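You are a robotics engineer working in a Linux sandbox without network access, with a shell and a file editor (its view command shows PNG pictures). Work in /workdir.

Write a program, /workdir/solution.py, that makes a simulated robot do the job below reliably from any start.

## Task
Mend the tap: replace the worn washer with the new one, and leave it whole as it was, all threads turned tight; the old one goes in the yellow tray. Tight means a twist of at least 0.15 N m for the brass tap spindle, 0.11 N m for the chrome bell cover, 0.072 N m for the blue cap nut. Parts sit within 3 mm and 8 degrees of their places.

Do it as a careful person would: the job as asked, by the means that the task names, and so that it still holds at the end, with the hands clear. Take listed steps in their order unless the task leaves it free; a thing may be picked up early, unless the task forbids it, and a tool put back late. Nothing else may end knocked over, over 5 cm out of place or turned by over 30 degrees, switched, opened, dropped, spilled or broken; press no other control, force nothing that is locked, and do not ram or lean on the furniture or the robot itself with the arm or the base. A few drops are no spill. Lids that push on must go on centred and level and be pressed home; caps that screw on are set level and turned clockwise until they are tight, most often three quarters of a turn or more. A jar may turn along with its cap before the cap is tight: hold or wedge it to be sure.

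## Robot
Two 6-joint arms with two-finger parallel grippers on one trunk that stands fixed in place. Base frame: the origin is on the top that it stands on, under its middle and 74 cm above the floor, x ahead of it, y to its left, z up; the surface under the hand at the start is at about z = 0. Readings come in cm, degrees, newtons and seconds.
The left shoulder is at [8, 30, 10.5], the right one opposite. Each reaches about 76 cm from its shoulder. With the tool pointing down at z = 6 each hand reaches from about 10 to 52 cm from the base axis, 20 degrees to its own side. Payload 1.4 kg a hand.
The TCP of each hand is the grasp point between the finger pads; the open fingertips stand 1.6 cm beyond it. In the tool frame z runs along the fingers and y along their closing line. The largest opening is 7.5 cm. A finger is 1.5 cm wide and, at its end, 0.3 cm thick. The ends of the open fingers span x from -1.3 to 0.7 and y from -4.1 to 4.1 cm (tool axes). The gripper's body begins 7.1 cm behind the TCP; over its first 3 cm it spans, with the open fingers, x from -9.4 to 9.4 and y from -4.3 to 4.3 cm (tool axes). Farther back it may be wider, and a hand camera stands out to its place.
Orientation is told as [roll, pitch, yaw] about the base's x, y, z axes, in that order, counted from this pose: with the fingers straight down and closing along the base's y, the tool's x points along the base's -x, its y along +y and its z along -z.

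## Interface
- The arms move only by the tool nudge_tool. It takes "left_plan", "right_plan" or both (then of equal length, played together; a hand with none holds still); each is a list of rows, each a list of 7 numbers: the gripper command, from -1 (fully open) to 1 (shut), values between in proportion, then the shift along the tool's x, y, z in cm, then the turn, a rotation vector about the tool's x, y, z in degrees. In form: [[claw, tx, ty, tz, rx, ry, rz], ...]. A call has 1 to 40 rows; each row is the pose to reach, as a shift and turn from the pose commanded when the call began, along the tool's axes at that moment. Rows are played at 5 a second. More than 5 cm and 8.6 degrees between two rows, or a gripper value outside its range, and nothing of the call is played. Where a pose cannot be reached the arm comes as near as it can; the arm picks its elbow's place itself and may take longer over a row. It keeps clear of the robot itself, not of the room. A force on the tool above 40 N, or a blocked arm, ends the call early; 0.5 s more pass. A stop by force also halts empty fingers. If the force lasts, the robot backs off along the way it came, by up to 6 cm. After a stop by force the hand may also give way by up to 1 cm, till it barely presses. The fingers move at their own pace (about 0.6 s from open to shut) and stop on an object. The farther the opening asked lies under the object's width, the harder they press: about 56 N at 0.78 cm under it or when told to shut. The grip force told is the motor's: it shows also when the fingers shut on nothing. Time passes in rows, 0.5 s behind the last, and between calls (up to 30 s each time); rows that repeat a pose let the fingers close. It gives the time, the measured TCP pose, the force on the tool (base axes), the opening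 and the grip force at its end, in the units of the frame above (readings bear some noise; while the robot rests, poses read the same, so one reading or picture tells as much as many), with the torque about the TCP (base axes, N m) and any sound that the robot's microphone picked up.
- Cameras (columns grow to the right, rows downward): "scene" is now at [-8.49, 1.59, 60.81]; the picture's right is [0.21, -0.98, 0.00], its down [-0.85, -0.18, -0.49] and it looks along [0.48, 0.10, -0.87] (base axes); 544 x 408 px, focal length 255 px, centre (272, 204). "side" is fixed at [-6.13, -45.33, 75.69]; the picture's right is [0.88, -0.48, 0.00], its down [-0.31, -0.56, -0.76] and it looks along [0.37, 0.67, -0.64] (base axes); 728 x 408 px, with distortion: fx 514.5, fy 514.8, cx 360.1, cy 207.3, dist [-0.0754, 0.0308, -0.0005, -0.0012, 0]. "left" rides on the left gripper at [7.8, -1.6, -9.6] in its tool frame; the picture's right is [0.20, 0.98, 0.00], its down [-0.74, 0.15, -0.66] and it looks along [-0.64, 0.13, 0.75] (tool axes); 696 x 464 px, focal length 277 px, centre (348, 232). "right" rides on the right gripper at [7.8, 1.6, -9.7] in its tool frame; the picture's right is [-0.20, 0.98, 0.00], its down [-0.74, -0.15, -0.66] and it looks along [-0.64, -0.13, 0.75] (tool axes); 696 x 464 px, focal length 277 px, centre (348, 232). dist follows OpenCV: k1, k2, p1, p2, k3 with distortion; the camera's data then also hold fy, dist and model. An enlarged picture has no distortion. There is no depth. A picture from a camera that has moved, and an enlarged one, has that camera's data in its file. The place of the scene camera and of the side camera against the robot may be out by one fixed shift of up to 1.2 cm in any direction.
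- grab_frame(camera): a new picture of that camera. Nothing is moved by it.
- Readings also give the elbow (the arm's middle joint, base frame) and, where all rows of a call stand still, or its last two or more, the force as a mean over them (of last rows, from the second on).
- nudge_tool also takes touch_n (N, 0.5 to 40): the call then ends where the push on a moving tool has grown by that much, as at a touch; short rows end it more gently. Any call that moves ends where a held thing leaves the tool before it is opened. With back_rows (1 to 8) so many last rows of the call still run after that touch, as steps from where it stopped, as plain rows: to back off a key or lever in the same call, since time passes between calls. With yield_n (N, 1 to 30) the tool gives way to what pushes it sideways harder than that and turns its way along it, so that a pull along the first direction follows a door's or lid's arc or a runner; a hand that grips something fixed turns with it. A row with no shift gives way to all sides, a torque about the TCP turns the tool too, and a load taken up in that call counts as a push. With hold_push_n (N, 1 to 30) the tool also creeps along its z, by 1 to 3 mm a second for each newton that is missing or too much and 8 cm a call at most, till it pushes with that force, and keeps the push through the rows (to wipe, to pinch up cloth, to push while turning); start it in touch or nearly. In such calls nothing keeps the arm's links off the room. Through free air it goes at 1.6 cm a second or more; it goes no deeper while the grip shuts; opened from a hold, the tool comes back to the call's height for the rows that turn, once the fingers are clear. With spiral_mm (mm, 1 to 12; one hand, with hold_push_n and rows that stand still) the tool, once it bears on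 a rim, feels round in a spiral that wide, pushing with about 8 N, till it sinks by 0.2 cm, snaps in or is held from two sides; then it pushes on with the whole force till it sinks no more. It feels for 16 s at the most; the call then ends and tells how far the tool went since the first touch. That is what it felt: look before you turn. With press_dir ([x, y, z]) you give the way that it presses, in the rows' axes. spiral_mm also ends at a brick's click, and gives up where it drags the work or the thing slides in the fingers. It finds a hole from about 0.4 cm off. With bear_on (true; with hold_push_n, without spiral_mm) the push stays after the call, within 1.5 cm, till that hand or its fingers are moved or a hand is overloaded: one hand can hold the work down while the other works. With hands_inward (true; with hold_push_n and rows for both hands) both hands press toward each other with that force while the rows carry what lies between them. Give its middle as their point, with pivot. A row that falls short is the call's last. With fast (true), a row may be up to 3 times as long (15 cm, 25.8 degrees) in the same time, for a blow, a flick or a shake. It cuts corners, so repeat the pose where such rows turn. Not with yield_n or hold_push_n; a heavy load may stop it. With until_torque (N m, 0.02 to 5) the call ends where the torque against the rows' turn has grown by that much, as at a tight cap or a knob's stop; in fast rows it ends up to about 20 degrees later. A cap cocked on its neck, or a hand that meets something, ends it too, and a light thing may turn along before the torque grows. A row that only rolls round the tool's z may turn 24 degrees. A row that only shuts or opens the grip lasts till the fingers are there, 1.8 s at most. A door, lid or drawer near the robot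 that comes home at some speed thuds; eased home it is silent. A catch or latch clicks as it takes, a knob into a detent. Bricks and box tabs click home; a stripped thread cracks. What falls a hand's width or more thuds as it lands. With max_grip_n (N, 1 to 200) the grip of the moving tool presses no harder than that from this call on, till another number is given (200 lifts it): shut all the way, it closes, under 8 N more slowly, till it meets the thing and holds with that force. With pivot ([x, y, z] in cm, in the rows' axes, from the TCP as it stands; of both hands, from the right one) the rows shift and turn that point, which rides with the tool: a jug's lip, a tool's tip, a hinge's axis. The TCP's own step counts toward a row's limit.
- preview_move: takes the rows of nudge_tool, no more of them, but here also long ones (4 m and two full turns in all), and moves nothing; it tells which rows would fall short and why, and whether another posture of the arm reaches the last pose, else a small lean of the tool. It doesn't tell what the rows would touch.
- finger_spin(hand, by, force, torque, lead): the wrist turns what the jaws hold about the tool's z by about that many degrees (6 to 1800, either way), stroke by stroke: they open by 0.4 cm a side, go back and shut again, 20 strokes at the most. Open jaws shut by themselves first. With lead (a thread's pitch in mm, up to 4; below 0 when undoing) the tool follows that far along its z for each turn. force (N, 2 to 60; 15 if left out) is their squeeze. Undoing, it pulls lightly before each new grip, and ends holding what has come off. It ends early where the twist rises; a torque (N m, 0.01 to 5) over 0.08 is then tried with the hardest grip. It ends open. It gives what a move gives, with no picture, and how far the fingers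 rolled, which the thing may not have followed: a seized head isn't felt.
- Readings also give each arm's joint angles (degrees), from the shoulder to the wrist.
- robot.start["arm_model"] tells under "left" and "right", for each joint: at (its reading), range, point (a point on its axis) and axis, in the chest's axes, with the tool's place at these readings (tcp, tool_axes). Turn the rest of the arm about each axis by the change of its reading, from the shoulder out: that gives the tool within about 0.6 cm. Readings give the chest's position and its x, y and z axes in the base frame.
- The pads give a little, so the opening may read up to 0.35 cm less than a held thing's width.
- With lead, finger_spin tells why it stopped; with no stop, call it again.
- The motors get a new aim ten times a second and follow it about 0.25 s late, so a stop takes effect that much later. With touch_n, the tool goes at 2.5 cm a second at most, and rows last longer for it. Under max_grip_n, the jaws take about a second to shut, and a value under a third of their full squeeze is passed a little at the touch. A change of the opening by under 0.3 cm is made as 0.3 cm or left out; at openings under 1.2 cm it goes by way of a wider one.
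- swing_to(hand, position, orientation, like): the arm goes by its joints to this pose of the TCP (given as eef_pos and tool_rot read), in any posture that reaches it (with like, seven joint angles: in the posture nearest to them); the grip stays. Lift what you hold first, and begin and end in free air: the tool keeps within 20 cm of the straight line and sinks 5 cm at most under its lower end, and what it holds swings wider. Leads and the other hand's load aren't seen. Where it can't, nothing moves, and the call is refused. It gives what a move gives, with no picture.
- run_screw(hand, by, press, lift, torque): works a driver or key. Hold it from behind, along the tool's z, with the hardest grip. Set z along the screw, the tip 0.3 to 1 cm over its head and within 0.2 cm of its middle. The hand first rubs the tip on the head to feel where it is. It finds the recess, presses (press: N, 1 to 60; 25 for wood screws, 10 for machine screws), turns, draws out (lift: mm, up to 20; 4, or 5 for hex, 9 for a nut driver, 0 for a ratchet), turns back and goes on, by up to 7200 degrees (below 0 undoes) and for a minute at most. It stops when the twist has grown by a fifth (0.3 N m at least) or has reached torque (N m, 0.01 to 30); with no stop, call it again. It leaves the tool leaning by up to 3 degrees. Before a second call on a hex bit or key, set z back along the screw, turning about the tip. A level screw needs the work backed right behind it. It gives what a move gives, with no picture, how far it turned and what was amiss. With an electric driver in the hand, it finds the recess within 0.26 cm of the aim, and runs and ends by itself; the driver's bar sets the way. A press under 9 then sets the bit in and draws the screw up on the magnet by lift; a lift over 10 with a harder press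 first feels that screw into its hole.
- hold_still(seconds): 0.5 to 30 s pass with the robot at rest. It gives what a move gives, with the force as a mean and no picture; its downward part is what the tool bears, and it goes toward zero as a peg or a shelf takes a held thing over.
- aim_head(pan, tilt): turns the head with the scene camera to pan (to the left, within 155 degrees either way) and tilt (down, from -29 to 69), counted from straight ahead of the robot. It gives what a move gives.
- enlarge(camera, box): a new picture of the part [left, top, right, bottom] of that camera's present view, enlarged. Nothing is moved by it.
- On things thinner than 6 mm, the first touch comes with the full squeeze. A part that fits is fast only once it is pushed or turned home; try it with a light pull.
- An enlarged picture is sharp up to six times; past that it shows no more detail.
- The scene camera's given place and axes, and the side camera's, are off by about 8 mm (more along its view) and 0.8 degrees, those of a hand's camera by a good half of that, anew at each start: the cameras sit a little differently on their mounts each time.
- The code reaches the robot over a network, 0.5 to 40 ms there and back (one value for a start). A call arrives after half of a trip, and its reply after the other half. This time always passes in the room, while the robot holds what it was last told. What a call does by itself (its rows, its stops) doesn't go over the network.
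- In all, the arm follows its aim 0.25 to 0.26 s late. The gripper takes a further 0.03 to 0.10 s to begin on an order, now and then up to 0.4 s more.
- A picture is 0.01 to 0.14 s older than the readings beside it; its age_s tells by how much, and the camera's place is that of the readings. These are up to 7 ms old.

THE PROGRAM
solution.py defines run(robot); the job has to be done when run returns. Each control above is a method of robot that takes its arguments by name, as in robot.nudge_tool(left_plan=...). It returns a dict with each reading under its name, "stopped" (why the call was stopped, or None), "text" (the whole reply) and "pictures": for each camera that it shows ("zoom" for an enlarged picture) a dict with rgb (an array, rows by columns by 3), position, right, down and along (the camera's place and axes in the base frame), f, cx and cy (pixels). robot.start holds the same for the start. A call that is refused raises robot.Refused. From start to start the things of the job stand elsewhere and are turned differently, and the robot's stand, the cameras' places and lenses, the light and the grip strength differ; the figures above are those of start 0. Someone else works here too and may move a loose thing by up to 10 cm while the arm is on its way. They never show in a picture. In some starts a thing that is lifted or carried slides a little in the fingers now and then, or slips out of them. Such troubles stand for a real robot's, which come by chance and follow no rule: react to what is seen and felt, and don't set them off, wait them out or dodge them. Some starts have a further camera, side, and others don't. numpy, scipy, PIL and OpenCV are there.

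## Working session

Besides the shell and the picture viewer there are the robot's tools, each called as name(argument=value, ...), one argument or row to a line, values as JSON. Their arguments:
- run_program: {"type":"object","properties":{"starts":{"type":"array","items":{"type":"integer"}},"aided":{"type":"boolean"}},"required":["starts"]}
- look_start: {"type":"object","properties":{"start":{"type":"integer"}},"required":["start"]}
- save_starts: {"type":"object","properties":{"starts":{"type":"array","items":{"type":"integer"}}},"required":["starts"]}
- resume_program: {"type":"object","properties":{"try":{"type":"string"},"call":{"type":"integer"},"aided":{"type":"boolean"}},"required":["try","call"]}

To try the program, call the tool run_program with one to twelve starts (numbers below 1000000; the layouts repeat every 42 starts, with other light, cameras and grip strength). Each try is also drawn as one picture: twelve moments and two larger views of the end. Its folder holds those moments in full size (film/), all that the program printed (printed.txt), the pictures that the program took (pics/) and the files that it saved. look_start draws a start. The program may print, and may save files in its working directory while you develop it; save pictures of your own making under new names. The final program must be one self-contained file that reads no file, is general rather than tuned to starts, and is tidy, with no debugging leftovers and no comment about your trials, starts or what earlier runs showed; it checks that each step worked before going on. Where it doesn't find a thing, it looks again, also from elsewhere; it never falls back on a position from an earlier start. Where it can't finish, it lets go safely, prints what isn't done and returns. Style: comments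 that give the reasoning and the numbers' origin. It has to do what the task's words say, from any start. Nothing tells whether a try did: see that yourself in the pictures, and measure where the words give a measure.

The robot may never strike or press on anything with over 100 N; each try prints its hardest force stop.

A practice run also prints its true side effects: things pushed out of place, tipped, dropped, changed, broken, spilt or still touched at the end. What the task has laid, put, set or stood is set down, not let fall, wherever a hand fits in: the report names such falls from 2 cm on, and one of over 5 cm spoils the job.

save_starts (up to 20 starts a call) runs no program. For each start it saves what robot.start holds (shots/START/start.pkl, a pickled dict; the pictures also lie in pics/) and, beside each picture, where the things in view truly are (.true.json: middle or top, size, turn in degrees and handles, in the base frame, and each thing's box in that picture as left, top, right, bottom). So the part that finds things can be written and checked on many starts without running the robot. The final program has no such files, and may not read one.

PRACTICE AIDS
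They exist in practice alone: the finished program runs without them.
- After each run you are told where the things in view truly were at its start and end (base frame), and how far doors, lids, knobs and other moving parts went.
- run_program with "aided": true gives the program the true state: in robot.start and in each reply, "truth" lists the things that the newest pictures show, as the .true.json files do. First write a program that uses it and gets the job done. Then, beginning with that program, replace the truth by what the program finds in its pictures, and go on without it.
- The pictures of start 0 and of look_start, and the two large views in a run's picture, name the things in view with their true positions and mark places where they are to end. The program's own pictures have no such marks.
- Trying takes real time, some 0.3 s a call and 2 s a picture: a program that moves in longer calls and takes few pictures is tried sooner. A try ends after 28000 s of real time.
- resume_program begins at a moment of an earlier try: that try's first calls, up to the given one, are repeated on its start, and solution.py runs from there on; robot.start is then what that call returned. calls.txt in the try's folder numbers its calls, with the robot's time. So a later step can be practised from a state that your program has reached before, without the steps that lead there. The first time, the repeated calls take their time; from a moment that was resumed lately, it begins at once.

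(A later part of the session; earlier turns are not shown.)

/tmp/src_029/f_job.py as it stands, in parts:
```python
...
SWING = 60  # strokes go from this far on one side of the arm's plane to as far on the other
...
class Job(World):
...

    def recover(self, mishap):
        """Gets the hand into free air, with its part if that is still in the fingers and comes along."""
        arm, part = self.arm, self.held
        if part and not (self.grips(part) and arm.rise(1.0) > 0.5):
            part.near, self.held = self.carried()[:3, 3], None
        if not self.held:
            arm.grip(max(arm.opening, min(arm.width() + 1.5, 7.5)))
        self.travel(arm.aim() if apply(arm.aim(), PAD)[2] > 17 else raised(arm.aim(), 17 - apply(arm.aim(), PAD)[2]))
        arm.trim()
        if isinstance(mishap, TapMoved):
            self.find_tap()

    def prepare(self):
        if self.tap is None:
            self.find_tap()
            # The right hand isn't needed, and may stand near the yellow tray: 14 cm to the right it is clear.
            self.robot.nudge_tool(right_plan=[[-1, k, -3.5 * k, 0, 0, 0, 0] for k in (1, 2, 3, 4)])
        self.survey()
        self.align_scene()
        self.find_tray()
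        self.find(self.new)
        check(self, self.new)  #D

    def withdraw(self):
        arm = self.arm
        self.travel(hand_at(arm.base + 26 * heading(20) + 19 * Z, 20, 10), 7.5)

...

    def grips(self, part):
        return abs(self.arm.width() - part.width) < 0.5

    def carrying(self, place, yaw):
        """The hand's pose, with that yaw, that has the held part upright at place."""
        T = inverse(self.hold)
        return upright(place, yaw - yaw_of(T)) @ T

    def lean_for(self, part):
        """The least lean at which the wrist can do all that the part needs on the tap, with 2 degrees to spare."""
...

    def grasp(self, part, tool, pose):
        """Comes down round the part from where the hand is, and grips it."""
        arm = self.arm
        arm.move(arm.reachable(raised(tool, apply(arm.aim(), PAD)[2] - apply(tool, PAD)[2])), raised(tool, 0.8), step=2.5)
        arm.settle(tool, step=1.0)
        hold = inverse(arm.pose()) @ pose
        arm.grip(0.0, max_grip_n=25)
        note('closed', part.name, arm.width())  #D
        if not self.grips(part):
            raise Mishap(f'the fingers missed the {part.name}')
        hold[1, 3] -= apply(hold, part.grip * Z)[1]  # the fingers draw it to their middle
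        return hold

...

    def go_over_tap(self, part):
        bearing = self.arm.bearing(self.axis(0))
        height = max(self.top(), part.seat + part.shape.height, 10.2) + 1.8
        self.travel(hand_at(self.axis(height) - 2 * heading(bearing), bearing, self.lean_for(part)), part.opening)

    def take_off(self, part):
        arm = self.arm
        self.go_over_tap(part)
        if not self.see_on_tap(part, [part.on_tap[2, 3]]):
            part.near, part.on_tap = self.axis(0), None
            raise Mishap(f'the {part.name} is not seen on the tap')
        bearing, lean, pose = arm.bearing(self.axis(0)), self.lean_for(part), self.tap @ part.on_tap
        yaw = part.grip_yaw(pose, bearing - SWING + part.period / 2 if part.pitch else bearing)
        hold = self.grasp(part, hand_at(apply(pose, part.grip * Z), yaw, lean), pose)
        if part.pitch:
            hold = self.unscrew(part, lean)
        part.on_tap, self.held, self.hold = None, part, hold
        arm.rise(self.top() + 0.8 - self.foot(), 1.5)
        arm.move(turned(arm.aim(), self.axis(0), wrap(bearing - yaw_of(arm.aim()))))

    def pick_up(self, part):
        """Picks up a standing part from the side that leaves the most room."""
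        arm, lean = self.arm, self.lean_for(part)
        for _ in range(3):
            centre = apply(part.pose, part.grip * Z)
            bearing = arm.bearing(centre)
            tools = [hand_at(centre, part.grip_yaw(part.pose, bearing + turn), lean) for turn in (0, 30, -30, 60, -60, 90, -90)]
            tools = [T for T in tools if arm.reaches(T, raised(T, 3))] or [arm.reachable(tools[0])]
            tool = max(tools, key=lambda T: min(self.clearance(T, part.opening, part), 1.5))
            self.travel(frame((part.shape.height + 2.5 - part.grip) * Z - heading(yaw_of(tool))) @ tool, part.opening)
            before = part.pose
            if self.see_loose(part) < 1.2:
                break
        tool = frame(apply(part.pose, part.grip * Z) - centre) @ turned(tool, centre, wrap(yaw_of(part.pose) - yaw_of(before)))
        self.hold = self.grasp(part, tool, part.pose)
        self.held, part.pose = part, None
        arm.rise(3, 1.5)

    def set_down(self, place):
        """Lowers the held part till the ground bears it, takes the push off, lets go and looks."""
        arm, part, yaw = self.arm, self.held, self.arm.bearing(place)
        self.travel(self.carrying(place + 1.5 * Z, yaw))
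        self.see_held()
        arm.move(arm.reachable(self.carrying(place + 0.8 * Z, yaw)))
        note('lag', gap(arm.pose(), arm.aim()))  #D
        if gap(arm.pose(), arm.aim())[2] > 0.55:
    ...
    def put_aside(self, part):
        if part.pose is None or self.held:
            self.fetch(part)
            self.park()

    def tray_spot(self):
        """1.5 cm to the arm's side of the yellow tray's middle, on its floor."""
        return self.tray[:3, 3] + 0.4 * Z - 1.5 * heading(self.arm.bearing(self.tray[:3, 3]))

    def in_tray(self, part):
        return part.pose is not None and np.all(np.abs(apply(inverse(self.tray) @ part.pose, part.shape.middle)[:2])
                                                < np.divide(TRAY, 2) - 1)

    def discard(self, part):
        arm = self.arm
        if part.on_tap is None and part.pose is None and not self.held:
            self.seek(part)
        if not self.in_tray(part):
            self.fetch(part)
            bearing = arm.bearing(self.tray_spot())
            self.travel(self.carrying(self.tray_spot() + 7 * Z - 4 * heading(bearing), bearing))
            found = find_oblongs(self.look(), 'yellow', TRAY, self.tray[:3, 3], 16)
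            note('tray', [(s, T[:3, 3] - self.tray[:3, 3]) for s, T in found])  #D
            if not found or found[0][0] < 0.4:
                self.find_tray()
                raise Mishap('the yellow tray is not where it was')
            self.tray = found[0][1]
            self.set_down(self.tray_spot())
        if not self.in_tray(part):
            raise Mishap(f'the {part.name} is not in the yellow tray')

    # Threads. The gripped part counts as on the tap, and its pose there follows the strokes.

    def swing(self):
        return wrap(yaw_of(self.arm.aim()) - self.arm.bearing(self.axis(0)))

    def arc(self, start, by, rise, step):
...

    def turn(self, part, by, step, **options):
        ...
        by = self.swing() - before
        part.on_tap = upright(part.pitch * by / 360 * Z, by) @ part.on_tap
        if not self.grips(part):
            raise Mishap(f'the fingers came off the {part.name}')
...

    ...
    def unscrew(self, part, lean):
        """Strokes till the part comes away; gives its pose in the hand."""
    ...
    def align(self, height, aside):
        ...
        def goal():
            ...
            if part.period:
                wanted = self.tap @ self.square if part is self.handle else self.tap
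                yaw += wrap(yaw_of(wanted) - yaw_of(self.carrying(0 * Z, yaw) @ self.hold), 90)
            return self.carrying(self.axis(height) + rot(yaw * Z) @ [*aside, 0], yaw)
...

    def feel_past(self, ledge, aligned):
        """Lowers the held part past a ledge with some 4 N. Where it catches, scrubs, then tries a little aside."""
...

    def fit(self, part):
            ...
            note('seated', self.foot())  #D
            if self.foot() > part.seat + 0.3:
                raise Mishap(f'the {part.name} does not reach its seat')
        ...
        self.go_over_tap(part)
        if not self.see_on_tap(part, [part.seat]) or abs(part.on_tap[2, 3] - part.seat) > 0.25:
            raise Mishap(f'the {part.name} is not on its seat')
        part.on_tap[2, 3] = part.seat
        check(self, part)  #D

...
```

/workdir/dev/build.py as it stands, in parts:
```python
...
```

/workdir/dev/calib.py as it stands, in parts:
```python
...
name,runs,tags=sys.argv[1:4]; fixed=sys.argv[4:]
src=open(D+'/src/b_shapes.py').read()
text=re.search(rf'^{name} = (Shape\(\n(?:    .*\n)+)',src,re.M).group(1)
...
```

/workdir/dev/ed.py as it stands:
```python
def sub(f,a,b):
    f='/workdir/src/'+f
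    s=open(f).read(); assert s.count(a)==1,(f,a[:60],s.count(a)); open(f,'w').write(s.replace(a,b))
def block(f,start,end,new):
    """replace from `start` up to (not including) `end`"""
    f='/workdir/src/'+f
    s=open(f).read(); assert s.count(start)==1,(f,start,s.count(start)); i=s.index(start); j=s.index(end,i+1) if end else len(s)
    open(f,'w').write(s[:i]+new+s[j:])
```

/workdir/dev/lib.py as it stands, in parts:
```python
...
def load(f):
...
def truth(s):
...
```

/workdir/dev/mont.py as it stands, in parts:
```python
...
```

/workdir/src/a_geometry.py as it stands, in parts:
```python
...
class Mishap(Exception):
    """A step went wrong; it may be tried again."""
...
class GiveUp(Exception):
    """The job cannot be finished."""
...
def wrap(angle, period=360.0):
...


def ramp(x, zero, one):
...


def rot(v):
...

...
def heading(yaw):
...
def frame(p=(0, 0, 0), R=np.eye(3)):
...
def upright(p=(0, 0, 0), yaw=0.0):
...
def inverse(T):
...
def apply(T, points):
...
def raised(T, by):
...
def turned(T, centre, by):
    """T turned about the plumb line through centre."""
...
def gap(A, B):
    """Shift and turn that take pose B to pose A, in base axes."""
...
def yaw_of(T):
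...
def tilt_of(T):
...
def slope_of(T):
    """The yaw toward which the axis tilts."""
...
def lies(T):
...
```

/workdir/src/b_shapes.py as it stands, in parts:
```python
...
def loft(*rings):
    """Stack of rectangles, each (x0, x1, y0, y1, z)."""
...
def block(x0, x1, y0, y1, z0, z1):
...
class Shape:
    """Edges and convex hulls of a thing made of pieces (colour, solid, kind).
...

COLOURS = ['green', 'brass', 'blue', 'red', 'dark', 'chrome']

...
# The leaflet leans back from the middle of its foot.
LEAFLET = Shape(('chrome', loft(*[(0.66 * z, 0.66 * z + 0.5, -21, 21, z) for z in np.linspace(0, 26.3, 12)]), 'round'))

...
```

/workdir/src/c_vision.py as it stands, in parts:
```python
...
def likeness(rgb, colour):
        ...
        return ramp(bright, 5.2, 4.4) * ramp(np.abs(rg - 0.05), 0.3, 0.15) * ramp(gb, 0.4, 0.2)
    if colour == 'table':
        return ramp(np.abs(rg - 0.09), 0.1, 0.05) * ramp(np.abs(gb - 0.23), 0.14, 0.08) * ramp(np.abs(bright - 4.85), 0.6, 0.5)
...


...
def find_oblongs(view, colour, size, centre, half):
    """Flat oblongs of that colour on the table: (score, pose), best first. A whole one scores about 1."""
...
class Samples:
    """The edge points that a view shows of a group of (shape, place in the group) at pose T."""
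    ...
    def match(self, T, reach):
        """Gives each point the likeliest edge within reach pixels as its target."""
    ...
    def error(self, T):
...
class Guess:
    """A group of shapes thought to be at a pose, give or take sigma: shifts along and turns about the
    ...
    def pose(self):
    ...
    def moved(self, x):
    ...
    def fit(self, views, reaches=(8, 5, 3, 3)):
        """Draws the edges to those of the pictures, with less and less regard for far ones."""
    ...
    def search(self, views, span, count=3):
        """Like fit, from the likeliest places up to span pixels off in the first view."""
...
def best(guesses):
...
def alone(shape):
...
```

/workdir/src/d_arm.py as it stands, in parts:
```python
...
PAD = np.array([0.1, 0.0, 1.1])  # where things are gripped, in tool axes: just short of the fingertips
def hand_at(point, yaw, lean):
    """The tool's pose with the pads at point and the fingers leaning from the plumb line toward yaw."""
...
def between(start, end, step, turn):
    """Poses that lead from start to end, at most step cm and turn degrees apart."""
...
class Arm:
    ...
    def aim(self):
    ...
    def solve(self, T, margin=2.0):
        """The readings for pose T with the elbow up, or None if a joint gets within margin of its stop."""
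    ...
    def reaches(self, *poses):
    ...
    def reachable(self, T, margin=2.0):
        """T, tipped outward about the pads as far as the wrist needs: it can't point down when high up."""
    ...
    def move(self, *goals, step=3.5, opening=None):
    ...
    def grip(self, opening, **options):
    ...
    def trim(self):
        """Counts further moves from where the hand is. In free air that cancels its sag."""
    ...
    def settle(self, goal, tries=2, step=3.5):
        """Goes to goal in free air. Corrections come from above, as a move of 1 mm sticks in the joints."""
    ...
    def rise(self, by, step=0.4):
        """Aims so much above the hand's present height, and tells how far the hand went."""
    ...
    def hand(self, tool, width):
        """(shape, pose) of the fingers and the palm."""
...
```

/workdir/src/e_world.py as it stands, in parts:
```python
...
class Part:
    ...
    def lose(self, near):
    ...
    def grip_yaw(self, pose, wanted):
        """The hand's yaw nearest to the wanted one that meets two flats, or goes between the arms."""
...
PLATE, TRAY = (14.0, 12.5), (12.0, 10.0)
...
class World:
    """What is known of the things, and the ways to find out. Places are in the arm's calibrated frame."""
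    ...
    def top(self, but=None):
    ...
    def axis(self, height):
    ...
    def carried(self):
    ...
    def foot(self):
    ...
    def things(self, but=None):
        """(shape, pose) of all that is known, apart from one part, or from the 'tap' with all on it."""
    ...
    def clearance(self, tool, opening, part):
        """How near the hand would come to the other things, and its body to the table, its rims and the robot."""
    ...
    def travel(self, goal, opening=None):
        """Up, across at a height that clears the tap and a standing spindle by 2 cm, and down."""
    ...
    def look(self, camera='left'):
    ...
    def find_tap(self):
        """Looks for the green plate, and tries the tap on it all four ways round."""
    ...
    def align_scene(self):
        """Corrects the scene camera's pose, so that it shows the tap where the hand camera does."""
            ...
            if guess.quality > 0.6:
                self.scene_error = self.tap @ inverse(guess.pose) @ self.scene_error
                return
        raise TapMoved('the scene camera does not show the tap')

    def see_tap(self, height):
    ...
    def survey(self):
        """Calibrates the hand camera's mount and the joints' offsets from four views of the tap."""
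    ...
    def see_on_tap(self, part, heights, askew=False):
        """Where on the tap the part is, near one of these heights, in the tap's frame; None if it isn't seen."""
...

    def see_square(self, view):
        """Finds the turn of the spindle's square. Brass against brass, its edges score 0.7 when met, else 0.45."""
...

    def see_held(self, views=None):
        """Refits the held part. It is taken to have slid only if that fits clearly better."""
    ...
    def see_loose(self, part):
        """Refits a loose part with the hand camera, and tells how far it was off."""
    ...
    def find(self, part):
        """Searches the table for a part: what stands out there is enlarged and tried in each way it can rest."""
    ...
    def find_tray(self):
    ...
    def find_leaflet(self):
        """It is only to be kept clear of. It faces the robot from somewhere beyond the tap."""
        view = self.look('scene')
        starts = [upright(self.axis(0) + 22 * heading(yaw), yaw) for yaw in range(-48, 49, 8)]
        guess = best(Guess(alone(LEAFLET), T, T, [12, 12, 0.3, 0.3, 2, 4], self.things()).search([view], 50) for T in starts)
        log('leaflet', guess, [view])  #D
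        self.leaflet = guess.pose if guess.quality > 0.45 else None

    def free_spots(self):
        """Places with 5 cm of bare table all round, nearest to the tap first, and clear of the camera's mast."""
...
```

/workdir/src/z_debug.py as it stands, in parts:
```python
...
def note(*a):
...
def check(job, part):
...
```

View /workdir/v/a.png

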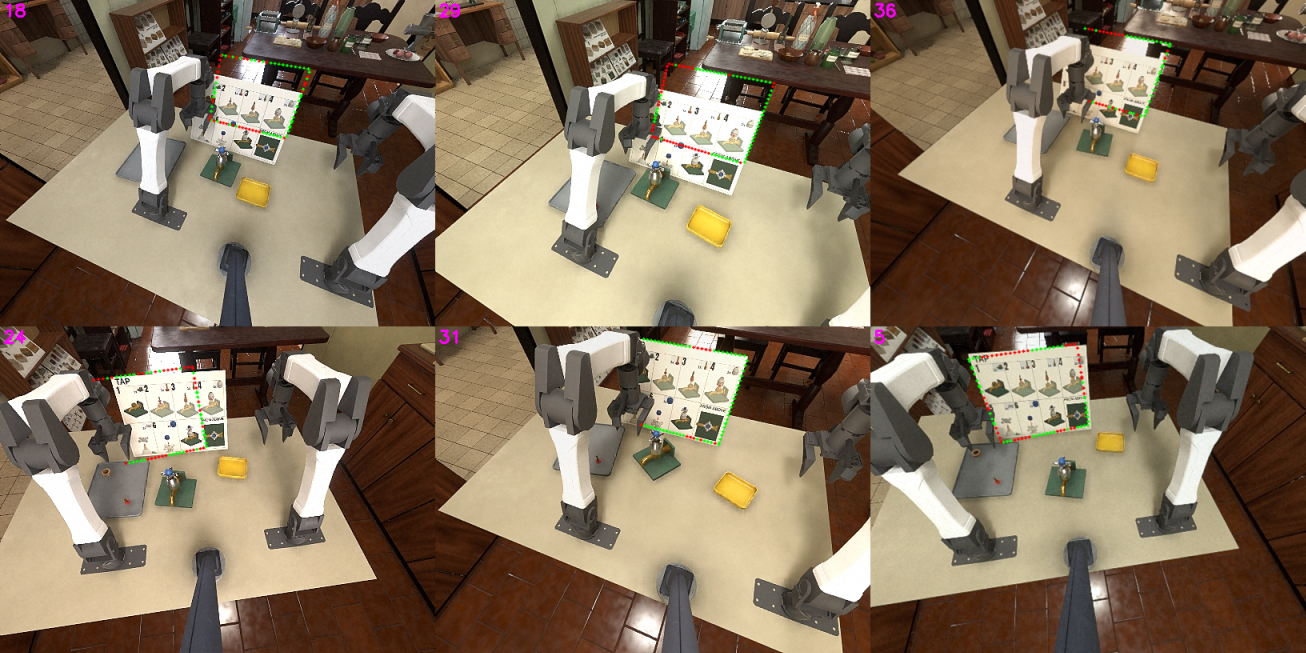

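```bash
cd /workdir; cat > /tmp/e2.py <<'EOF'
import sys; sys.path.insert(0,'/workdir/dev')
from ed import *
sub('b_shapes.py',"LEAFLET = Shape(('chrome'","LEAFLET = Shape(('paper'")
sub('b_shapes.py',"'dark', 'chrome']","'dark', 'chrome', 'paper']")
sub('c_vision.py',"    if colour == 'table':","""    if colour == 'paper':
        return ramp(bright, 4.9, 5.35) * ramp(np.abs(rg - 0.04), 0.15, 0.08) * ramp(gb, 0.27, 0.14)
    if colour == 'table':""")
EOF
python3 /tmp/e2.py; cat > dev/m2.py <<'EOF'
from lib import *
import lib
class Rb:
    def __init__(s,n): s.start=pickle.load(open(f'{D}/shots/{n}/start.pkl','rb'))
    def grab_frame(s,camera): return s.start
G=[]
lib.log=lambda tag,g,v: G.append(g)
for n in range(42):
    rb=Rb(n); w=World(rb); t=truth(n); L=t['tap leaflet']; H=t['tap in its holder']
    w.tap=upright([*H['centre'][:2],0],H['yaw']); t0=time.time()
    w.find_leaflet(); g=G[-1]; T=upright([*L['centre'][:2],0],L['yaw']+90)@frame([-9.65,0,0])
    print(n,'q%.2f'%g.quality,apply(inverse(T),g.pose[:3,3])[:2].round(1),round(yaw_of(g.pose)-yaw_of(T)),end=' | ' if n%5<4 else '\n')
EOF
python3 dev/m2.py
```

```text
0 q0.65 [0.4 9.4] 2 | 1 q0.60 [0.7 0.3] -3 | 2 q0.55 [-4.2  1.3] -1 | 3 q0.75 [ 0.2 -1. ] -2 | 4 q0.62 [-3.2  0.9] 0
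5 q0.86 [ 3. -1.] -1 | 6 q0.63 [0.3 0.4] 0 | 7 q0.94 [-0.8  1.2] -1 | 8 q0.65 [-1.7 -0.6] -1 | 9 q0.72 [ 0.7 -0.1] -1
10 q0.84 [-2.  0.] 0 | 11 q0.59 [-0.9  0.5] -2 | 12 q0.59 [-1.8 -2.4] 1 | 13 q0.57 [-5.4 -0.5] 0 | 14 q0.60 [-3.7  0.2] -2
15 q0.74 [ 0.6 -0.6] 0 | 16 q0.62 [-1.2 -0.3] -2 | 17 q0.74 [ 0.9 -1.6] 3 | 18 q0.63 [-1.1  1. ] 0 | 19 q0.90 [-0.5 -0.4] 1
20 q0.64 [-3.  -0.7] 0 | 21 q0.64 [1.8 0.2] 2 | 22 q0.47 [-4.3 -0.6] 0 | 23 q0.64 [-1.2  1.2] -2 | 24 q0.60 [-0.8 -0.1] 0
25 q0.57 [-1.1 -1. ] 0 | 26 q0.55 [-2.3  0.6] -2 | 27 q0.60 [-1.2 -0.3] 1 | 28 q0.62 [-4.8 -0.4] 2 | 29 q0.58 [-4.9  1.4] -1
30 q0.74 [-1.8 -0.9] 2 | 31 q0.88 [ 3.9 -0.1] 0 | 32 q0.64 [-3.3 -0.2] 0 | 33 q0.98 [2.1 0.1] 1 | 34 q0.60 [ 1.1 -0.3] -2
35 q0.81 [ 3.  -0.6] 0 | 36 q0.61 [-2.2  1.5] 0 | 37 q0.65 [0.5 0.5] -2 | 38 q0.66 [ 0.9 -0.5] -1 | 39 q0.73 [0.3 0.7] 1
40 q0.93 [-0.1 -1.8] 0 | 41 q0.58 [-4.9  0.5] 0 | 
```

```bash
cd /workdir; cat > dev/m3.py <<'EOF'
from lib import *
class Rb:
    def __init__(s,n): s.start=pickle.load(open(f'{D}/shots/{n}/start.pkl','rb'))
    def grab_frame(s,camera): return s.start
def make(p):
    B=frame(R=rot([0,p[0],0]))
    return Shape(('paper', apply(B,loft(*[(0,0.3,-21,21,s) for s in np.linspace(0,p[1],4)])),'round'),('green',apply(B,block(-0.05,0,p[2],p[3],p[4],p[5])),'round'))
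p=np.array([33.5,31.5,-20,-11.8,1.8,11.5])
D_=[]
for n in range(0,42,2):
    rb=Rb(n); w=World(rb); t=truth(n); L=t['tap leaflet']
    T=upright([*L['centre'][:2],0],L['yaw']+90)@frame([-9.65,0,0]); D_.append([w.look('scene'),T,np.zeros(6)])
for it in range(6):
    base=make(p); alt=[make(p+0.02*e) for e in np.eye(6)]; H=np.eye(6)*0.05; b=np.zeros(6); Q=[]
    for d in D_:
        v,T,x=d; g=Guess(alone(base),T,T,[1.2,1.2,0.8,0.5,0.7,1]); g.x=x; g.fit([v],(8,5,3)); d[2]=g.x; Q.append(g.quality)
        s=Samples(v,g.group,g.pose,(),3); reach=(6,5,4,3,3,3)[it]; s.match(g.pose,reach); e=s.error(g.pose); J=[(s.error(g.moved(g.x+q))-e)/0.01 for q in 0.01*np.eye(6)]
        i,tt=s.ident[:,0].astype(int),s.ident[:,1:2]
        for a in alt: s.local=a.a[i]+(a.b[i]-a.a[i])*tt; J.append((s.error(g.pose)-e)/0.02)
        J=np.array(J).T; sc=reach*0.45; w_=s.weight/(1+(e/sc)**2)**2/(2*sc)**2
        A=J.T@(J*w_[:,None]); c=J.T@(w_*e); A[:6,:6]+=np.diag(g.sigma**-2.); c[:6]+=g.x/g.sigma**2
        K=A[6:,:6]@np.linalg.inv(A[:6,:6]); H+=A[6:,6:]-K@A[:6,6:]; b+=c[6:]-K@c[:6]
    p=p-np.linalg.solve(H,b); print(p,np.mean(Q),np.mean([d[2] for d in D_],0))
EOF
python3 dev/m3.py
```

```text
[ 31.57  30.67 -19.33 -11.38   2.04  11.11] 0.6108580655002633 [-0.27 -0.25 -0.34  0.02 -0.05 -0.01]
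[ 30.51  30.35 -19.29 -11.35   2.06  11.01] 0.8250293969197104 [ 0.19 -0.23 -0.24  0.01 -0.03  0.09]
[ 29.89  30.28 -19.31 -11.37   2.06  11.01] 0.8615022800877057 [ 0.1  -0.19  0.05  0.02 -0.08  0.1 ]
[ 29.82  30.26 -19.31 -11.37   2.05  11.01] 0.8618237353290612 [ 0.1  -0.17  0.09 -0.   -0.02  0.05]
[ 29.81  30.26 -19.31 -11.38   2.05  11.01] 0.8617144164616823 [ 0.08 -0.16  0.12 -0.   -0.01  0.03]
[ 29.8   30.26 -19.31 -11.38   2.05  11.01] 0.8620294596229533 [ 0.08 -0.16  0.12 -0.   -0.01  0.03]
```

```bash
cd /workdir; cat > /tmp/e2.py <<'EOF'
import sys; sys.path.insert(0,'/workdir/dev')
from ed import *
block('b_shapes.py',"# The leaflet leans","\n\n# A finger",'''# The leaflet leans back from the middle of its foot; the green is its drawing of the plate from above.
EASEL = frame(R=rot([0, 30, 0]))
LEAFLET = Shape(('paper', apply(EASEL, loft(*[(0, 0.3, -21, 21, z) for z in np.linspace(0, 30.2, 12)])), 'round'),
                ('green', apply(EASEL, block(-0.05, 0, -19.3, -11.4, 2.05, 11.0)), 'round'))''')
EOF
python3 /tmp/e2.py; python3 dev/m2.py
```

```text
0 q0.77 [ 2.3 -0.3] -5 | 1 q0.75 [1.7 0.1] -2 | 2 q0.91 [-0.5  0.8] 1 | 3 q0.71 [ 1.2 -0.8] -2 | 4 q0.86 [-0.4  0.7] 0
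5 q0.63 [ 3.1 -1.1] 0 | 6 q0.71 [1.1 0.9] -2 | 7 q0.92 [-0.6  1.4] -2 | 8 q0.91 [ 0.5 -0.7] 0 | 9 q0.85 [0.7 0.1] 0
10 q0.79 [-2.2  0.1] 1 | 11 q0.81 [1.8 0.7] -4 | 12 q0.88 [ 1.1 -2.5] 1 | 13 q0.97 [-1.4  0.3] 0 | 14 q0.88 [-1.  -0.1] -1
15 q0.91 [ 0.4 -0.4] 0 | 16 q0.87 [ 1.2 -0.5] -1 | 17 q0.79 [ 2.3 -0.4] -3 | 18 q0.91 [0.7 0.9] 0 | 19 q0.66 [0.6 0.4] -2
20 q0.91 [ 0.8 -0.7] 0 | 21 q0.73 [3.3 0.8] -1 | 22 q0.91 [-0.9 -0.7] 0 | 23 q0.88 [0.9 1. ] -1 | 24 q0.89 [1. 0.] 0
25 q0.88 [ 1.5 -1.1] 0 | 26 q0.87 [0.2 0.4] -1 | 27 q0.88 [ 0.9 -0.4] 1 | 28 q0.87 [-1.3 -0.6] 2 | 29 q0.97 [-1.4  1. ] 0
30 q0.91 [ 0.6 -0.6] 1 | 31 q0.51 [ 7.9 -0.3] 0 | 32 q0.88 [-0.9 -0.3] 1 | 33 q0.87 [2.1 0.2] 0 | 34 q0.76 [ 1.9 -0.5] -2
35 q0.53 [ 6.1 -0.7] 0 | 36 q0.76 [0.5 1.5] 0 | 37 q0.79 [2.9 0.9] -4 | 38 q0.70 [ 2.5 -0.2] -3 | 39 q0.93 [2.2 0.9] 2
40 q0.93 [-0.1 -1.8] 0 | 41 q0.90 [-1.4  0.4] 0 | 
```

```bash
cd /workdir; cat > /tmp/e2.py <<'EOF'
import sys; sys.path.insert(0,'/workdir/dev')
from ed import *
sub('e_world.py',"""        starts = [upright(self.axis(0) + 22 * heading(yaw), yaw) for yaw in range(-48, 49, 8)]
        guess = best(Guess(alone(LEAFLET), T, T, [12, 12, 0.3, 0.3, 2, 4], self.things()).search([view], 50) for T in starts)
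""","""        starts = [upright(self.axis(0) + far * heading(yaw), yaw) for far in (14, 22, 30) for yaw in range(-50, 51, 10)]
        guess = best(Guess(alone(LEAFLET), T, T, [8, 8, 1, 0.7, 1, 5], self.things()).search([view], 40) for T in starts)
""")
EOF
python3 /tmp/e2.py; time python3 dev/m2.py
```

```text
0 q0.91 [ 0.2 -0.6] -2 | 1 q0.90 [0.1 0. ] 0 | 2 q0.92 [0.3 0.9] 0 | 3 q0.88 [-0.8 -0.8] 0 | 4 q0.87 [-0.2  0.7] 0
5 q0.67 [ 2.8 -1. ] 0 | 6 q0.87 [-0.6  0.5] 0 | 7 q0.93 [-0.3  1.4] -2 | 8 q0.91 [ 0.2 -0.8] 0 | 9 q0.83 [-0.1  0. ] 0
10 q0.88 [-0.7 -0.2] 0 | 11 q0.82 [1.1 0.4] -3 | 12 q0.87 [ 0.9 -2.5] 1 | 13 q0.96 [-1.1  0.3] 0 | 14 q0.88 [-0.7 -0.3] 0
15 q0.92 [-0.  -0.5] 1 | 16 q0.88 [ 0.9 -0.5] -1 | 17 q0.95 [ 0.2 -0.8] 0 | 18 q0.95 [-0.   1.1] 0 | 19 q0.91 [-1.8  0.1] 0
20 q0.91 [ 1.2 -0.8] 0 | 21 q0.92 [1.5 0.6] 0 | 22 q0.90 [-0.3 -0.9] 0 | 23 q0.87 [0.3 1. ] -1 | 24 q0.90 [0.6 0.1] -1
25 q0.88 [ 1.6 -1. ] -1 | 26 q0.87 [0.2 0.4] -1 | 27 q0.87 [ 0.3 -0.3] 0 | 28 q0.88 [-1.1 -0.7] 2 | 29 q0.97 [-1.2  1. ] 0
30 q0.91 [-0.2 -0.8] 2 | 31 q0.54 [5.6 0.8] -7 | 32 q0.89 [-1.  -0.4] 1 | 33 q0.89 [2.  0.2] -1 | 34 q0.94 [ 0.2 -0.6] 0
35 q0.82 [ 0.8 -0.1] -1 | 36 q0.80 [-0.8  1.4] 1 | 37 q0.88 [0.7 0.5] -1 | 38 q0.90 [ 0.4 -0.2] -1 | 39 q0.96 [1.7 0.8] 1
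40 q0.93 [ 0.1 -1.8] 0 | 41 q0.90 [-0.8  0.5] -1 | 
real	2m40.637s
user	2m40.721s
sys	0m0.080s
```

```bash
cd /workdir; cat > /tmp/e3.py <<'EOF'
import sys; sys.path.insert(0,'/workdir/dev')
from ed import *
F='f_job.py'
block(F,"    def recover(","    def withdraw(",'''    def recover(self, mishap):
        """Gets the hand into free air, with its part if that is still in the fingers and comes along."""
        arm = self.arm
        if self.held and not (self.grips() and arm.rise(1.0) > 0.5):
            self.held = self.held.lose(self.carried()[:3, 3])
        if not self.held:
            arm.grip(max(arm.opening, min(arm.width() + 1.5, 7.5)))
        self.travel(raised(arm.aim(), max(17 - apply(arm.aim(), PAD)[2], 0)))
        arm.trim()
        if isinstance(mishap, TapMoved):
            self.find_tap()

    def prepare(self):
        if self.tap is None:
            self.find_tap()
            self.find_leaflet()
            # The right hand isn't needed, and may stand near the yellow tray: 14 cm to the right it is clear.
            self.robot.nudge_tool(right_plan=[[-1, k, -3.5 * k, 0, 0, 0, 0] for k in (1, 2, 3, 4)])
        self.survey()
        self.align_scene()
        self.find_tray()
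        self.find(self.new)
        check(self, self.new)  #D

''')
sub(F,"            self.held = self.held.lose(self.carried()[:3, 3])","            self.held.lose(self.carried()[:3, 3])\n            self.held = None")
sub('e_world.py',"""                self.scene_error = self.tap @ inverse(guess.pose) @ self.scene_error
""","""                error = self.tap @ inverse(guess.pose)
                self.scene_error = error @ self.scene_error
                self.leaflet = None if self.leaflet is None else error @ self.leaflet
""")
block(F,"    def grips(self, part):","    def carrying(",'''    def grips(self):
        return abs(self.arm.width() - self.span) < min(0.5, self.span / 2)

    def slant(self):
        """The lean that the fingers have when the held part is upright."""
        return np.degrees(np.arctan2(-self.hold[0, 2], -self.hold[2, 2]))

''')
block(F,"    def grasp(self, part, tool, pose):","    def go_over_tap(",'''    def grasp(self, part, tool, pose, width):
        """Comes down round the part from where the hand is, and grips it. Gives its pose in the hand."""
        arm, self.span = self.arm, width
        arm.move(arm.reachable(raised(tool, apply(arm.aim(), PAD)[2] - apply(tool, PAD)[2])), raised(tool, 0.8), step=2.5)
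        arm.settle(tool, step=1.0)
        hold = inverse(arm.pose()) @ pose
        arm.grip(0.0, max_grip_n=25)
        note('closed', part.name, arm.width())  #D
        if not self.grips():
            raise Mishap(f'the fingers missed the {part.name}')
        # The fingers draw it to their middle, and its axis in line with the pads.
        axis = hold[:3, 2]
        nip = apply(hold, apply(inverse(hold), PAD) * Z)
        return frame(nip * [1, 0, 1], rot(np.degrees(np.cross(axis, axis * [1, 0, 1])))) @ frame(-nip) @ hold

    def fetch(self, part):
        """Gets the part into the hand, upright and held as the tap needs it, from wherever it is."""
        if self.held:  # after a mishap: the part may have shifted, so it is gripped afresh
            self.put_down()
        for _ in range(4):
            if part.on_tap is None and part.pose is None:
                self.seek(part)
            if part.on_tap is None:
                self.pick_up(part)
            else:
                self.take_off(part)
            if not self.grips():
                raise Mishap(f'the {part.name} has slipped')
            if abs(self.slant()) < 50:
                self.see_held()
                check(self, part)  #D
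                if self.holds_well():
                    return
            self.put_down()
        raise Mishap(f'the {part.name} does not sit well in the fingers')

    def holds_well(self):
        part = self.held
        off = apply(inverse(self.hold), PAD) - part.grip * Z
        note('hold', off, self.slant(), self.lean_for(part))  #D
        return np.linalg.norm(off) < 0.7 and -4 < self.slant() - self.lean_for(part) < 14

    def seek(self, part):
        """Finds a lost part. If it was lost at the tap, it may be on there: in place, or loose and askew."""
        if part.near is not None and np.linalg.norm((part.near - self.axis(0))[:2]) < 4:
            self.go_over_tap(part)
            T = self.see_on_tap(part, [part.seat, *part.ledges] + [part.mouth] * bool(part.pitch), askew=True)
            if T is not None and tilt_of(T) < 4 and T[2, 3] < max(part.seat, part.mouth) + 0.3:
                part.on_tap = upright(T[2, 3] * Z, yaw_of(T))
            elif T is not None:
                part.pose = self.tap @ T
        if part.on_tap is None and part.pose is None:
            self.find(part)

''')
block(F,"    def take_off(self, part):","    def tray_spot(",'''    def take_off(self, part):
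        arm = self.arm
        self.go_over_tap(part)
        T = self.see_on_tap(part, [part.on_tap[2, 3]])
        if T is None:
            part.lose(self.axis(0))
            raise Mishap(f'the {part.name} is not seen on the tap')
        part.on_tap = upright(T[2, 3] * Z, yaw_of(T))
        bearing, lean, pose = arm.bearing(self.axis(0)), self.lean_for(part), self.tap @ part.on_tap
        yaw = part.grip_yaw(pose, bearing - SWING + part.period / 2 if part.pitch else bearing)
        hold = self.grasp(part, hand_at(apply(pose, part.grip * Z), yaw, lean), pose, part.width)
        if part.pitch:
            hold = self.unscrew(part, lean)
        part.on_tap, self.held, self.hold = None, part, hold
        arm.rise(self.top() + 0.8 - self.foot(), 1.5)
        arm.move(turned(arm.aim(), self.axis(0), wrap(bearing - yaw_of(arm.aim()))))

    def approach(self, part, lean):
        """The hand's pose for gripping a loose part, from the side that leaves the most room, and the width there."""
        arm, pose = self.arm, part.pose
        height, width = part.waist if lies(pose) and part.waist else (part.grip, part.width)
        centre = apply(pose, height * Z)
        if lies(pose):
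            ways = [(slope_of(pose) + turn, lean) for lean in (10, -10, 25, -25) for turn in (0, 180)]
        else:
            ways = [(part.grip_yaw(pose, arm.bearing(centre) + turn), lean) for turn in (0, 30, -30, 60, -60, 90, -90)]
        tools = [hand_at(centre, *way) for way in ways if abs(wrap(way[0] - arm.bearing(centre))) < 112]
        tools = [T for T in tools if arm.reaches(T, raised(T, 3))] or [arm.reachable(T) for T in tools]
        return max(tools, key=lambda T: min(self.clearance(T, part.opening, part), 1.5)), width

    def pick_up(self, part):
        """Looks from just above the part, again if it was far off, and takes it."""
        arm, lean = self.arm, self.lean_for(part)
        tool, width = self.approach(part, lean)
        for _ in range(3):
            above = apply(part.pose, part.shape.cloud)[:, 2].max() + 2.5 - apply(tool, PAD)[2]
            self.travel(frame(above * Z - heading(yaw_of(tool))) @ tool, part.opening)
            off, yaw = self.see_loose(part), yaw_of(tool)
            tool, width = self.approach(part, lean)
            if off < 1.2 and abs(wrap(yaw_of(tool) - yaw)) < 20:
                break
        part.placed = False
        self.hold = self.grasp(part, tool, part.pose, width)
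        self.held, part.pose = part, None
        arm.rise(3, 1.5)

    def land(self, tool):
        """Lowers the hand to that pose, and on till the ground bears the part; then takes the push off."""
        arm = self.arm
        arm.move(raised(tool, 0.8), step=2.0)
        arm.trim()
        for _ in range(5):
            arm.move(raised(arm.aim(), -0.45), step=0.25)
            if gap(arm.pose(), arm.aim())[2] > 0.3 and gap(arm.pose(), tool)[2] < 0.7:
                note('landed', gap(arm.pose(), tool), gap(arm.pose(), arm.aim()))  #D
                return arm.move(raised(arm.pose(), -0.1))
        raise Mishap(f'the {self.held.name} does not come to rest on the ground')

    def release(self, pose):
        """Leaves the held part at that pose, and draws the fingers off it."""
        arm, part = self.arm, self.held
        arm.grip(part.opening)
        self.held, part.pose = None, pose
        arm.rise(pose[2, 3] + part.shape.height + 2.0 - apply(arm.pose(), PAD)[2], 2.0)

    def set_down(self, place):
        part, yaw = self.held, self.arm.bearing(place)
        self.travel(self.carrying(place + 1.5 * Z, yaw))
        self.see_held()
        self.land(self.carrying(place, yaw))
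        self.release(upright(self.carried()[:3, 3], yaw_of(self.carried())))
        self.see_loose(part)
        part.placed = True
        check(self, part)  #D

    def unused_spots(self):
        """Free places, but for those where a part was set before, or could not be."""
        return (place for place in self.free_spots() if all(np.linalg.norm(used - place) > 4 for used in self.used_spots))

    def park(self):
        """Stands the held part on the table, where the hand has room now and when it comes back for it."""
        arm, part = self.arm, self.held
        for place in self.unused_spots():
            tool = self.carrying(place, arm.bearing(place))
            apart = all(np.linalg.norm(p.pose[:3, 3] - place) > 8 for p in self.parts if p.pose is not None)
            if apart and self.clearance(tool, 7.5, part) > 1.9 and arm.reaches(tool, raised(tool, 3)):
                self.used_spots.append(place)
                self.set_down(place)
                return self.used_spots.pop()
        raise GiveUp(f'there is no room for the {part.name}')

    def stand_up(self):
        """Rights a part that is held on its side.

        Near the table the hand's body lets the fingers lean by 40 degrees, and by 6 more for each cm of height.
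        So the part is laid down, gripped with the fingers leaning toward its foot, and swung over to the other side.
        """
        arm, part = self.arm, self.held
        waist, side, tilt = apply(inverse(self.hold), PAD)[2], -np.sign(self.slant()), part.tilts[0]
        tilt = min(part.tilts, key=lambda t: abs(t - tilt_of(self.carried())))
        low = waist * np.cos(np.radians(tilt)) - apply(frame(R=rot([0, tilt, 0])), part.shape.cloud)[:, 2].min()
        stages = [(low, side * tilt + self.slant()), (low, side * 40), (waist, -side * min(tilt - 40, 36 + 5 * waist))]
        for place in self.unused_spots():
            for turn in (90, -90):
                tools = [hand_at(place + height * Z, arm.bearing(place) + turn, lean) for height, lean in stages]
                if all(self.clearance(T, part.opening, part) > 1.0 and arm.reaches(T, raised(T, 7)) for T in tools):
                    self.used_spots.append(place)
                    self.swing_over(*tools)
                    return self.used_spots.pop()
        raise GiveUp(f'there is no room to stand the {part.name} up')

    def swing_over(self, laid, leaning, stood):
        arm, part = self.arm, self.held
        self.travel(raised(laid, 1.5))
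        self.land(laid)
        pose, pad = self.carried(), apply(arm.pose(), PAD)
        arm.grip(self.span + 0.7)  # the fingers stay round it, so that it can't roll away
        arm.move(*[frame(pad + 0.15 * Z - T[:3, :3] @ PAD, T[:3, :3]) for T in between(laid, leaning, 9, 7)])
        self.hold = inverse(arm.pose()) @ pose
        arm.grip(0.0)
        if not self.grips():
            raise Mishap(f'the {part.name} has rolled away')
        arm.move(raised(arm.aim(), 7), raised(stood, 3))
        self.land(stood)
        note('stood', tilt_of(self.carried()))  #D
        pose = self.carried()
        self.release(upright(pose[:3, 3] * [1, 1, 0], yaw_of(frame(R=rot(np.degrees(np.cross(pose[:3, 2], Z))) @ pose[:3, :3]))))

    def put_down(self):
        if abs(self.slant()) < 50 or not self.held.tilts:
            self.park()
        else:
            self.stand_up()

    def put_aside(self, part):
        if self.held:
            self.put_down()
        if not part.placed:
            self.fetch(part)
            self.park()

''')
block(F,"    def discard(self, part):","    # Threads.",'''    def discard(self, part):
        """Sets the part down in the yellow tray; one that has fallen in there is set down anew."""
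        self.fetch(part)
        bearing = self.arm.bearing(self.tray_spot())
        self.travel(self.carrying(self.tray_spot() + 7 * Z - 4 * heading(bearing), bearing))
        found = find_oblongs(self.look(), 'yellow', TRAY, self.tray[:3, 3], 16)
        note('tray', [(s, T[:3, 3] - self.tray[:3, 3]) for s, T in found])  #D
        if not found or found[0][0] < 0.4:
            self.find_tray()
            raise Mishap('the yellow tray is not where it was')
        self.tray = found[0][1]
        self.set_down(self.tray_spot())
        if np.any(np.abs(apply(inverse(self.tray), part.pose[:3, 3])[:2]) > np.divide(TRAY, 2) - 1):
            raise Mishap(f'the {part.name} is not in the yellow tray')

''')
block(F,"    def in_tray(self, part):","    def discard(","")
sub(F,"""        part.on_tap = upright(part.pitch * by / 360 * Z, by) @ part.on_tap
        if not self.grips(part):""","""        part.on_tap = upright(part.pitch * by / 360 * Z, by) @ part.on_tap
        if not self.grips():""")
block(F,"    def see_square(self, view):","    def feel_past(","")
sub(F,"wanted = self.tap @ self.square if part is self.handle else self.tap\n                yaw += wrap(yaw_of(wanted) - yaw_of(","wanted = yaw_of(self.tap) + (self.square if part is self.handle else 0)\n                yaw += wrap(wanted - yaw_of(")
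sub(F,"if self.foot() > part.seat + 0.3:","if self.foot() > part.seat + 0.5:")
sub(F,"""        if not self.see_on_tap(part, [part.seat]) or abs(part.on_tap[2, 3] - part.seat) > 0.25:
            raise Mishap(f'the {part.name} is not on its seat')
        part.on_tap[2, 3] = part.seat
""","""        T = self.see_on_tap(part, [part.seat])
        if T is None or abs(T[2, 3] - part.seat) > 0.25:
            raise Mishap(f'the {part.name} is not on its seat')
        part.on_tap = upright(part.seat * Z, yaw_of(T))
""")
sub(F,"                self.park()\n            self.withdraw()","                self.put_down()\n            self.withdraw()")
EOF
python3 /tmp/e3.py; grep -n "grips(" src/*.py; grep -h -E ' (seated|set) ' runs/029*/out.txt | cut -c1-110 | head -60
```

```text
src/f_job.py:37:        if self.held and not (self.grips() and arm.rise(1.0) > 0.5):
src/f_job.py:65:    def grips(self):
src/f_job.py:96:        if not self.grips():
src/f_job.py:114:            if not self.grips():
src/f_job.py:267:        if not self.grips():
src/f_job.py:323:        if not self.grips():
 158.1 set cap nut [-0.04  0.01  0.41] 0.64 [ 0.05  0.03  0.72 -0.1  -0.   -0.1 ]
 182.1 set handle [-0.38 -0.06  0.51] 0.72 [-0.   -0.1   0.34  0.   -0.    0.  ]
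 405.4 set spindle [-0.31 -0.31 -0.15] 0.82 [ 0.11 -0.05  0.33 -0.12 -0.16  0.1 ]
 429.0 set worn washer [-0.29 -0.07  0.07] 0.41 [-0.    0.02  0.71 -0.24 -0.17  0.1 ]
 465.8 seated 5.91
 484.8 seated 5.89
 511.7 seated 5.94
 538.0 seated 5.85
 153.4 set cap nut [ 0.02 -0.08  0.01] 0.32 [ 0.07  0.09  0.69 -0.06 -0.09 -0.  ]
 177.5 set handle [ 0.01 -0.16  0.14] 0.26 [ 0.04  0.08  0.62 -0.07 -0.08 -0.  ]
 266.3 set bell cover [-0.01 -0.25  0.01] 0.52 [-0.03 -0.15  0.46  0.    0.   -0.2 ]
 375.6 set spindle [ 0.03 -0.29  0.16] 0.39 [-0.03 -0.19  0.71 -0.2  -0.22 -0.2 ]
 398.8 set worn washer [-0.13  0.22 -0.02] 0.34 [ 0.16 -0.02  0.64 -0.26 -0.31 -0.  ]
 427.2 seated 5.68
 692.7 seated 12.17
 153.2 set cap nut [ 0.33 -0.36  0.02] 1.12 [ 0.06  0.03  0.68 -0.14 -0.26  0.1 ]
 174.9 set handle [-0.18  0.11  0.05] 0.1 [-0.06  0.06  0.62 -0.02 -0.1   0.1 ]
 262.3 set bell cover [-0.04 -0.12  0.2 ] 0.26 [ 0.04 -0.1   0.34  0.06 -0.07 -0.17]
 365.3 set spindle [-0.04 -0.09  0.11] 0.41 [ 0.08  0.03  0.51 -0.07 -0.07  0.  ]
 387.4 set worn washer [ 0.09 -0.04  0.24] 0.46 [-0.   -0.08  0.42 -0.18 -0.09  0.  ]
 436.1 seated 5.76
 790.0 seated 12.46
 150.0 set cap nut [-0.11 -0.3   0.04] 0.56 [ 0.02 -0.08  0.3  -0.08 -0.05 -0.  ]
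 172.1 set handle [ 0.01 -0.08  0.08] 0.4 [0.03 0.04 0.53 0.09 0.03 0.  ]
 263.2 set bell cover [-0.14 -0.22 -0.01] 0.23 [-0.02 -0.12  0.66 -0.14 -0.38 -0.08]
 369.8 set spindle [0.08 0.07 0.11] 0.25 [-0.   -0.1   0.52  0.    0.    0.  ]
 393.9 set worn washer [ 0.18  0.14 -0.04] 0.37 [-0.07  0.    0.49 -0.16 -0.11 -0.1 ]
 427.2 seated 5.7
 161.1 set cap nut [ 0.23 -0.28  0.12] 1.09 [ 0.1  -0.26  0.37 -0.61 -0.35  0.05]
 185.4 set handle [ 0.12 -0.06  0.05] 0.29 [ 0.06 -0.14  0.46 -0.    0.   -0.1 ]
 268.1 set bell cover [-0.    0.13  0.52] 0.57 [-0.02 -0.09  0.33 -0.19 -0.07 -0.  ]
 375.2 set spindle [ 0.08  0.01 -0.01] 0.2 [ 0.19 -0.15  0.37 -0.17 -0.25 -0.  ]
 397.7 set worn washer [ 0.05 -0.02  0.59] 0.43 [-0.03  0.    0.38 -0.    0.   -0.  ]
 436.5 seated 5.84
 683.7 seated 12.16
 150.9 set cap nut [ 0.15 -0.36  0.16] 0.93 [ 0.07 -0.04  0.32 -0.25 -0.33 -0.08]
 175.0 set handle [-0.15 -0.17  0.37] 0.44 [-0.04 -0.12  0.68 -0.18 -0.09 -0.1 ]
 267.1 set bell cover [-0.18 -0.12  0.67] 0.09 [ 0.01 -0.01  0.71  0.    0.    0.  ]
 373.7 set spindle [-0.15  0.08  0.42] 0.59 [-0.02  0.01  0.32 -0.   -0.01  0.1 ]
 398.1 set worn washer [0.26 0.04 0.26] 0.16 [ 0.09 -0.08  0.39 -0.17 -0.1   0.  ]
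 435.1 seated 5.87
 502.7 seated 5.88
 527.7 seated 5.75
 788.3 seated 12.15
 159.7 set cap nut [ 0.04 -0.17 -0.38] 0.17 [-0.01 -0.14  0.43 -0.1  -0.03 -0.1 ]
 183.1 set handle [ 0.03 -0.13  0.07] 0.61 [ 0.04  0.02  0.32 -0.03  0.09 -0.02]
 273.1 set bell cover [-0.02 -0.23 -0.07] 0.15 [ 0.07 -0.05  0.47 -0.03 -0.09  0.1 ]
 379.9 set spindle [-0.16 -0.02  0.03] 0.27 [-0.02  0.02  0.37 -0.   -0.    0.  ]
 402.6 set worn washer [0.21 0.09 0.43] 0.3 [ 0.09 -0.17  0.4  -0.5  -0.32  0.  ]
 443.9 seated 5.87
 470.5 seated 5.83
 718.9 seated 12.02
 162.5 set cap nut [-0.26 -0.32  0.59] 0.79 [ 0.03 -0.17  0.68 -0.2  -0.02 -0.  ]
 185.8 set handle [0.03 0.03 0.72] 0.47 [ 0.04 -0.09  0.45 -0.19 -0.05  0.1 ]
 274.4 set bell cover [-0.29  0.02  0.94] 0.36 [ 0.02 -0.    0.4   0.    0.    0.1 ]
 387.1 set spindle [0.12 1.26 0.82] 2.02 [-0.02 -0.01  0.67 -0.   -0.   -0.1 ]
 410.6 set worn washer [0.12 0.22 0.47] 0.47 [-0.06  0.02  0.62 -0.09 -0.05 -0.  ]
 469.3 seated 5.77
 707.5 seated 12.18
```

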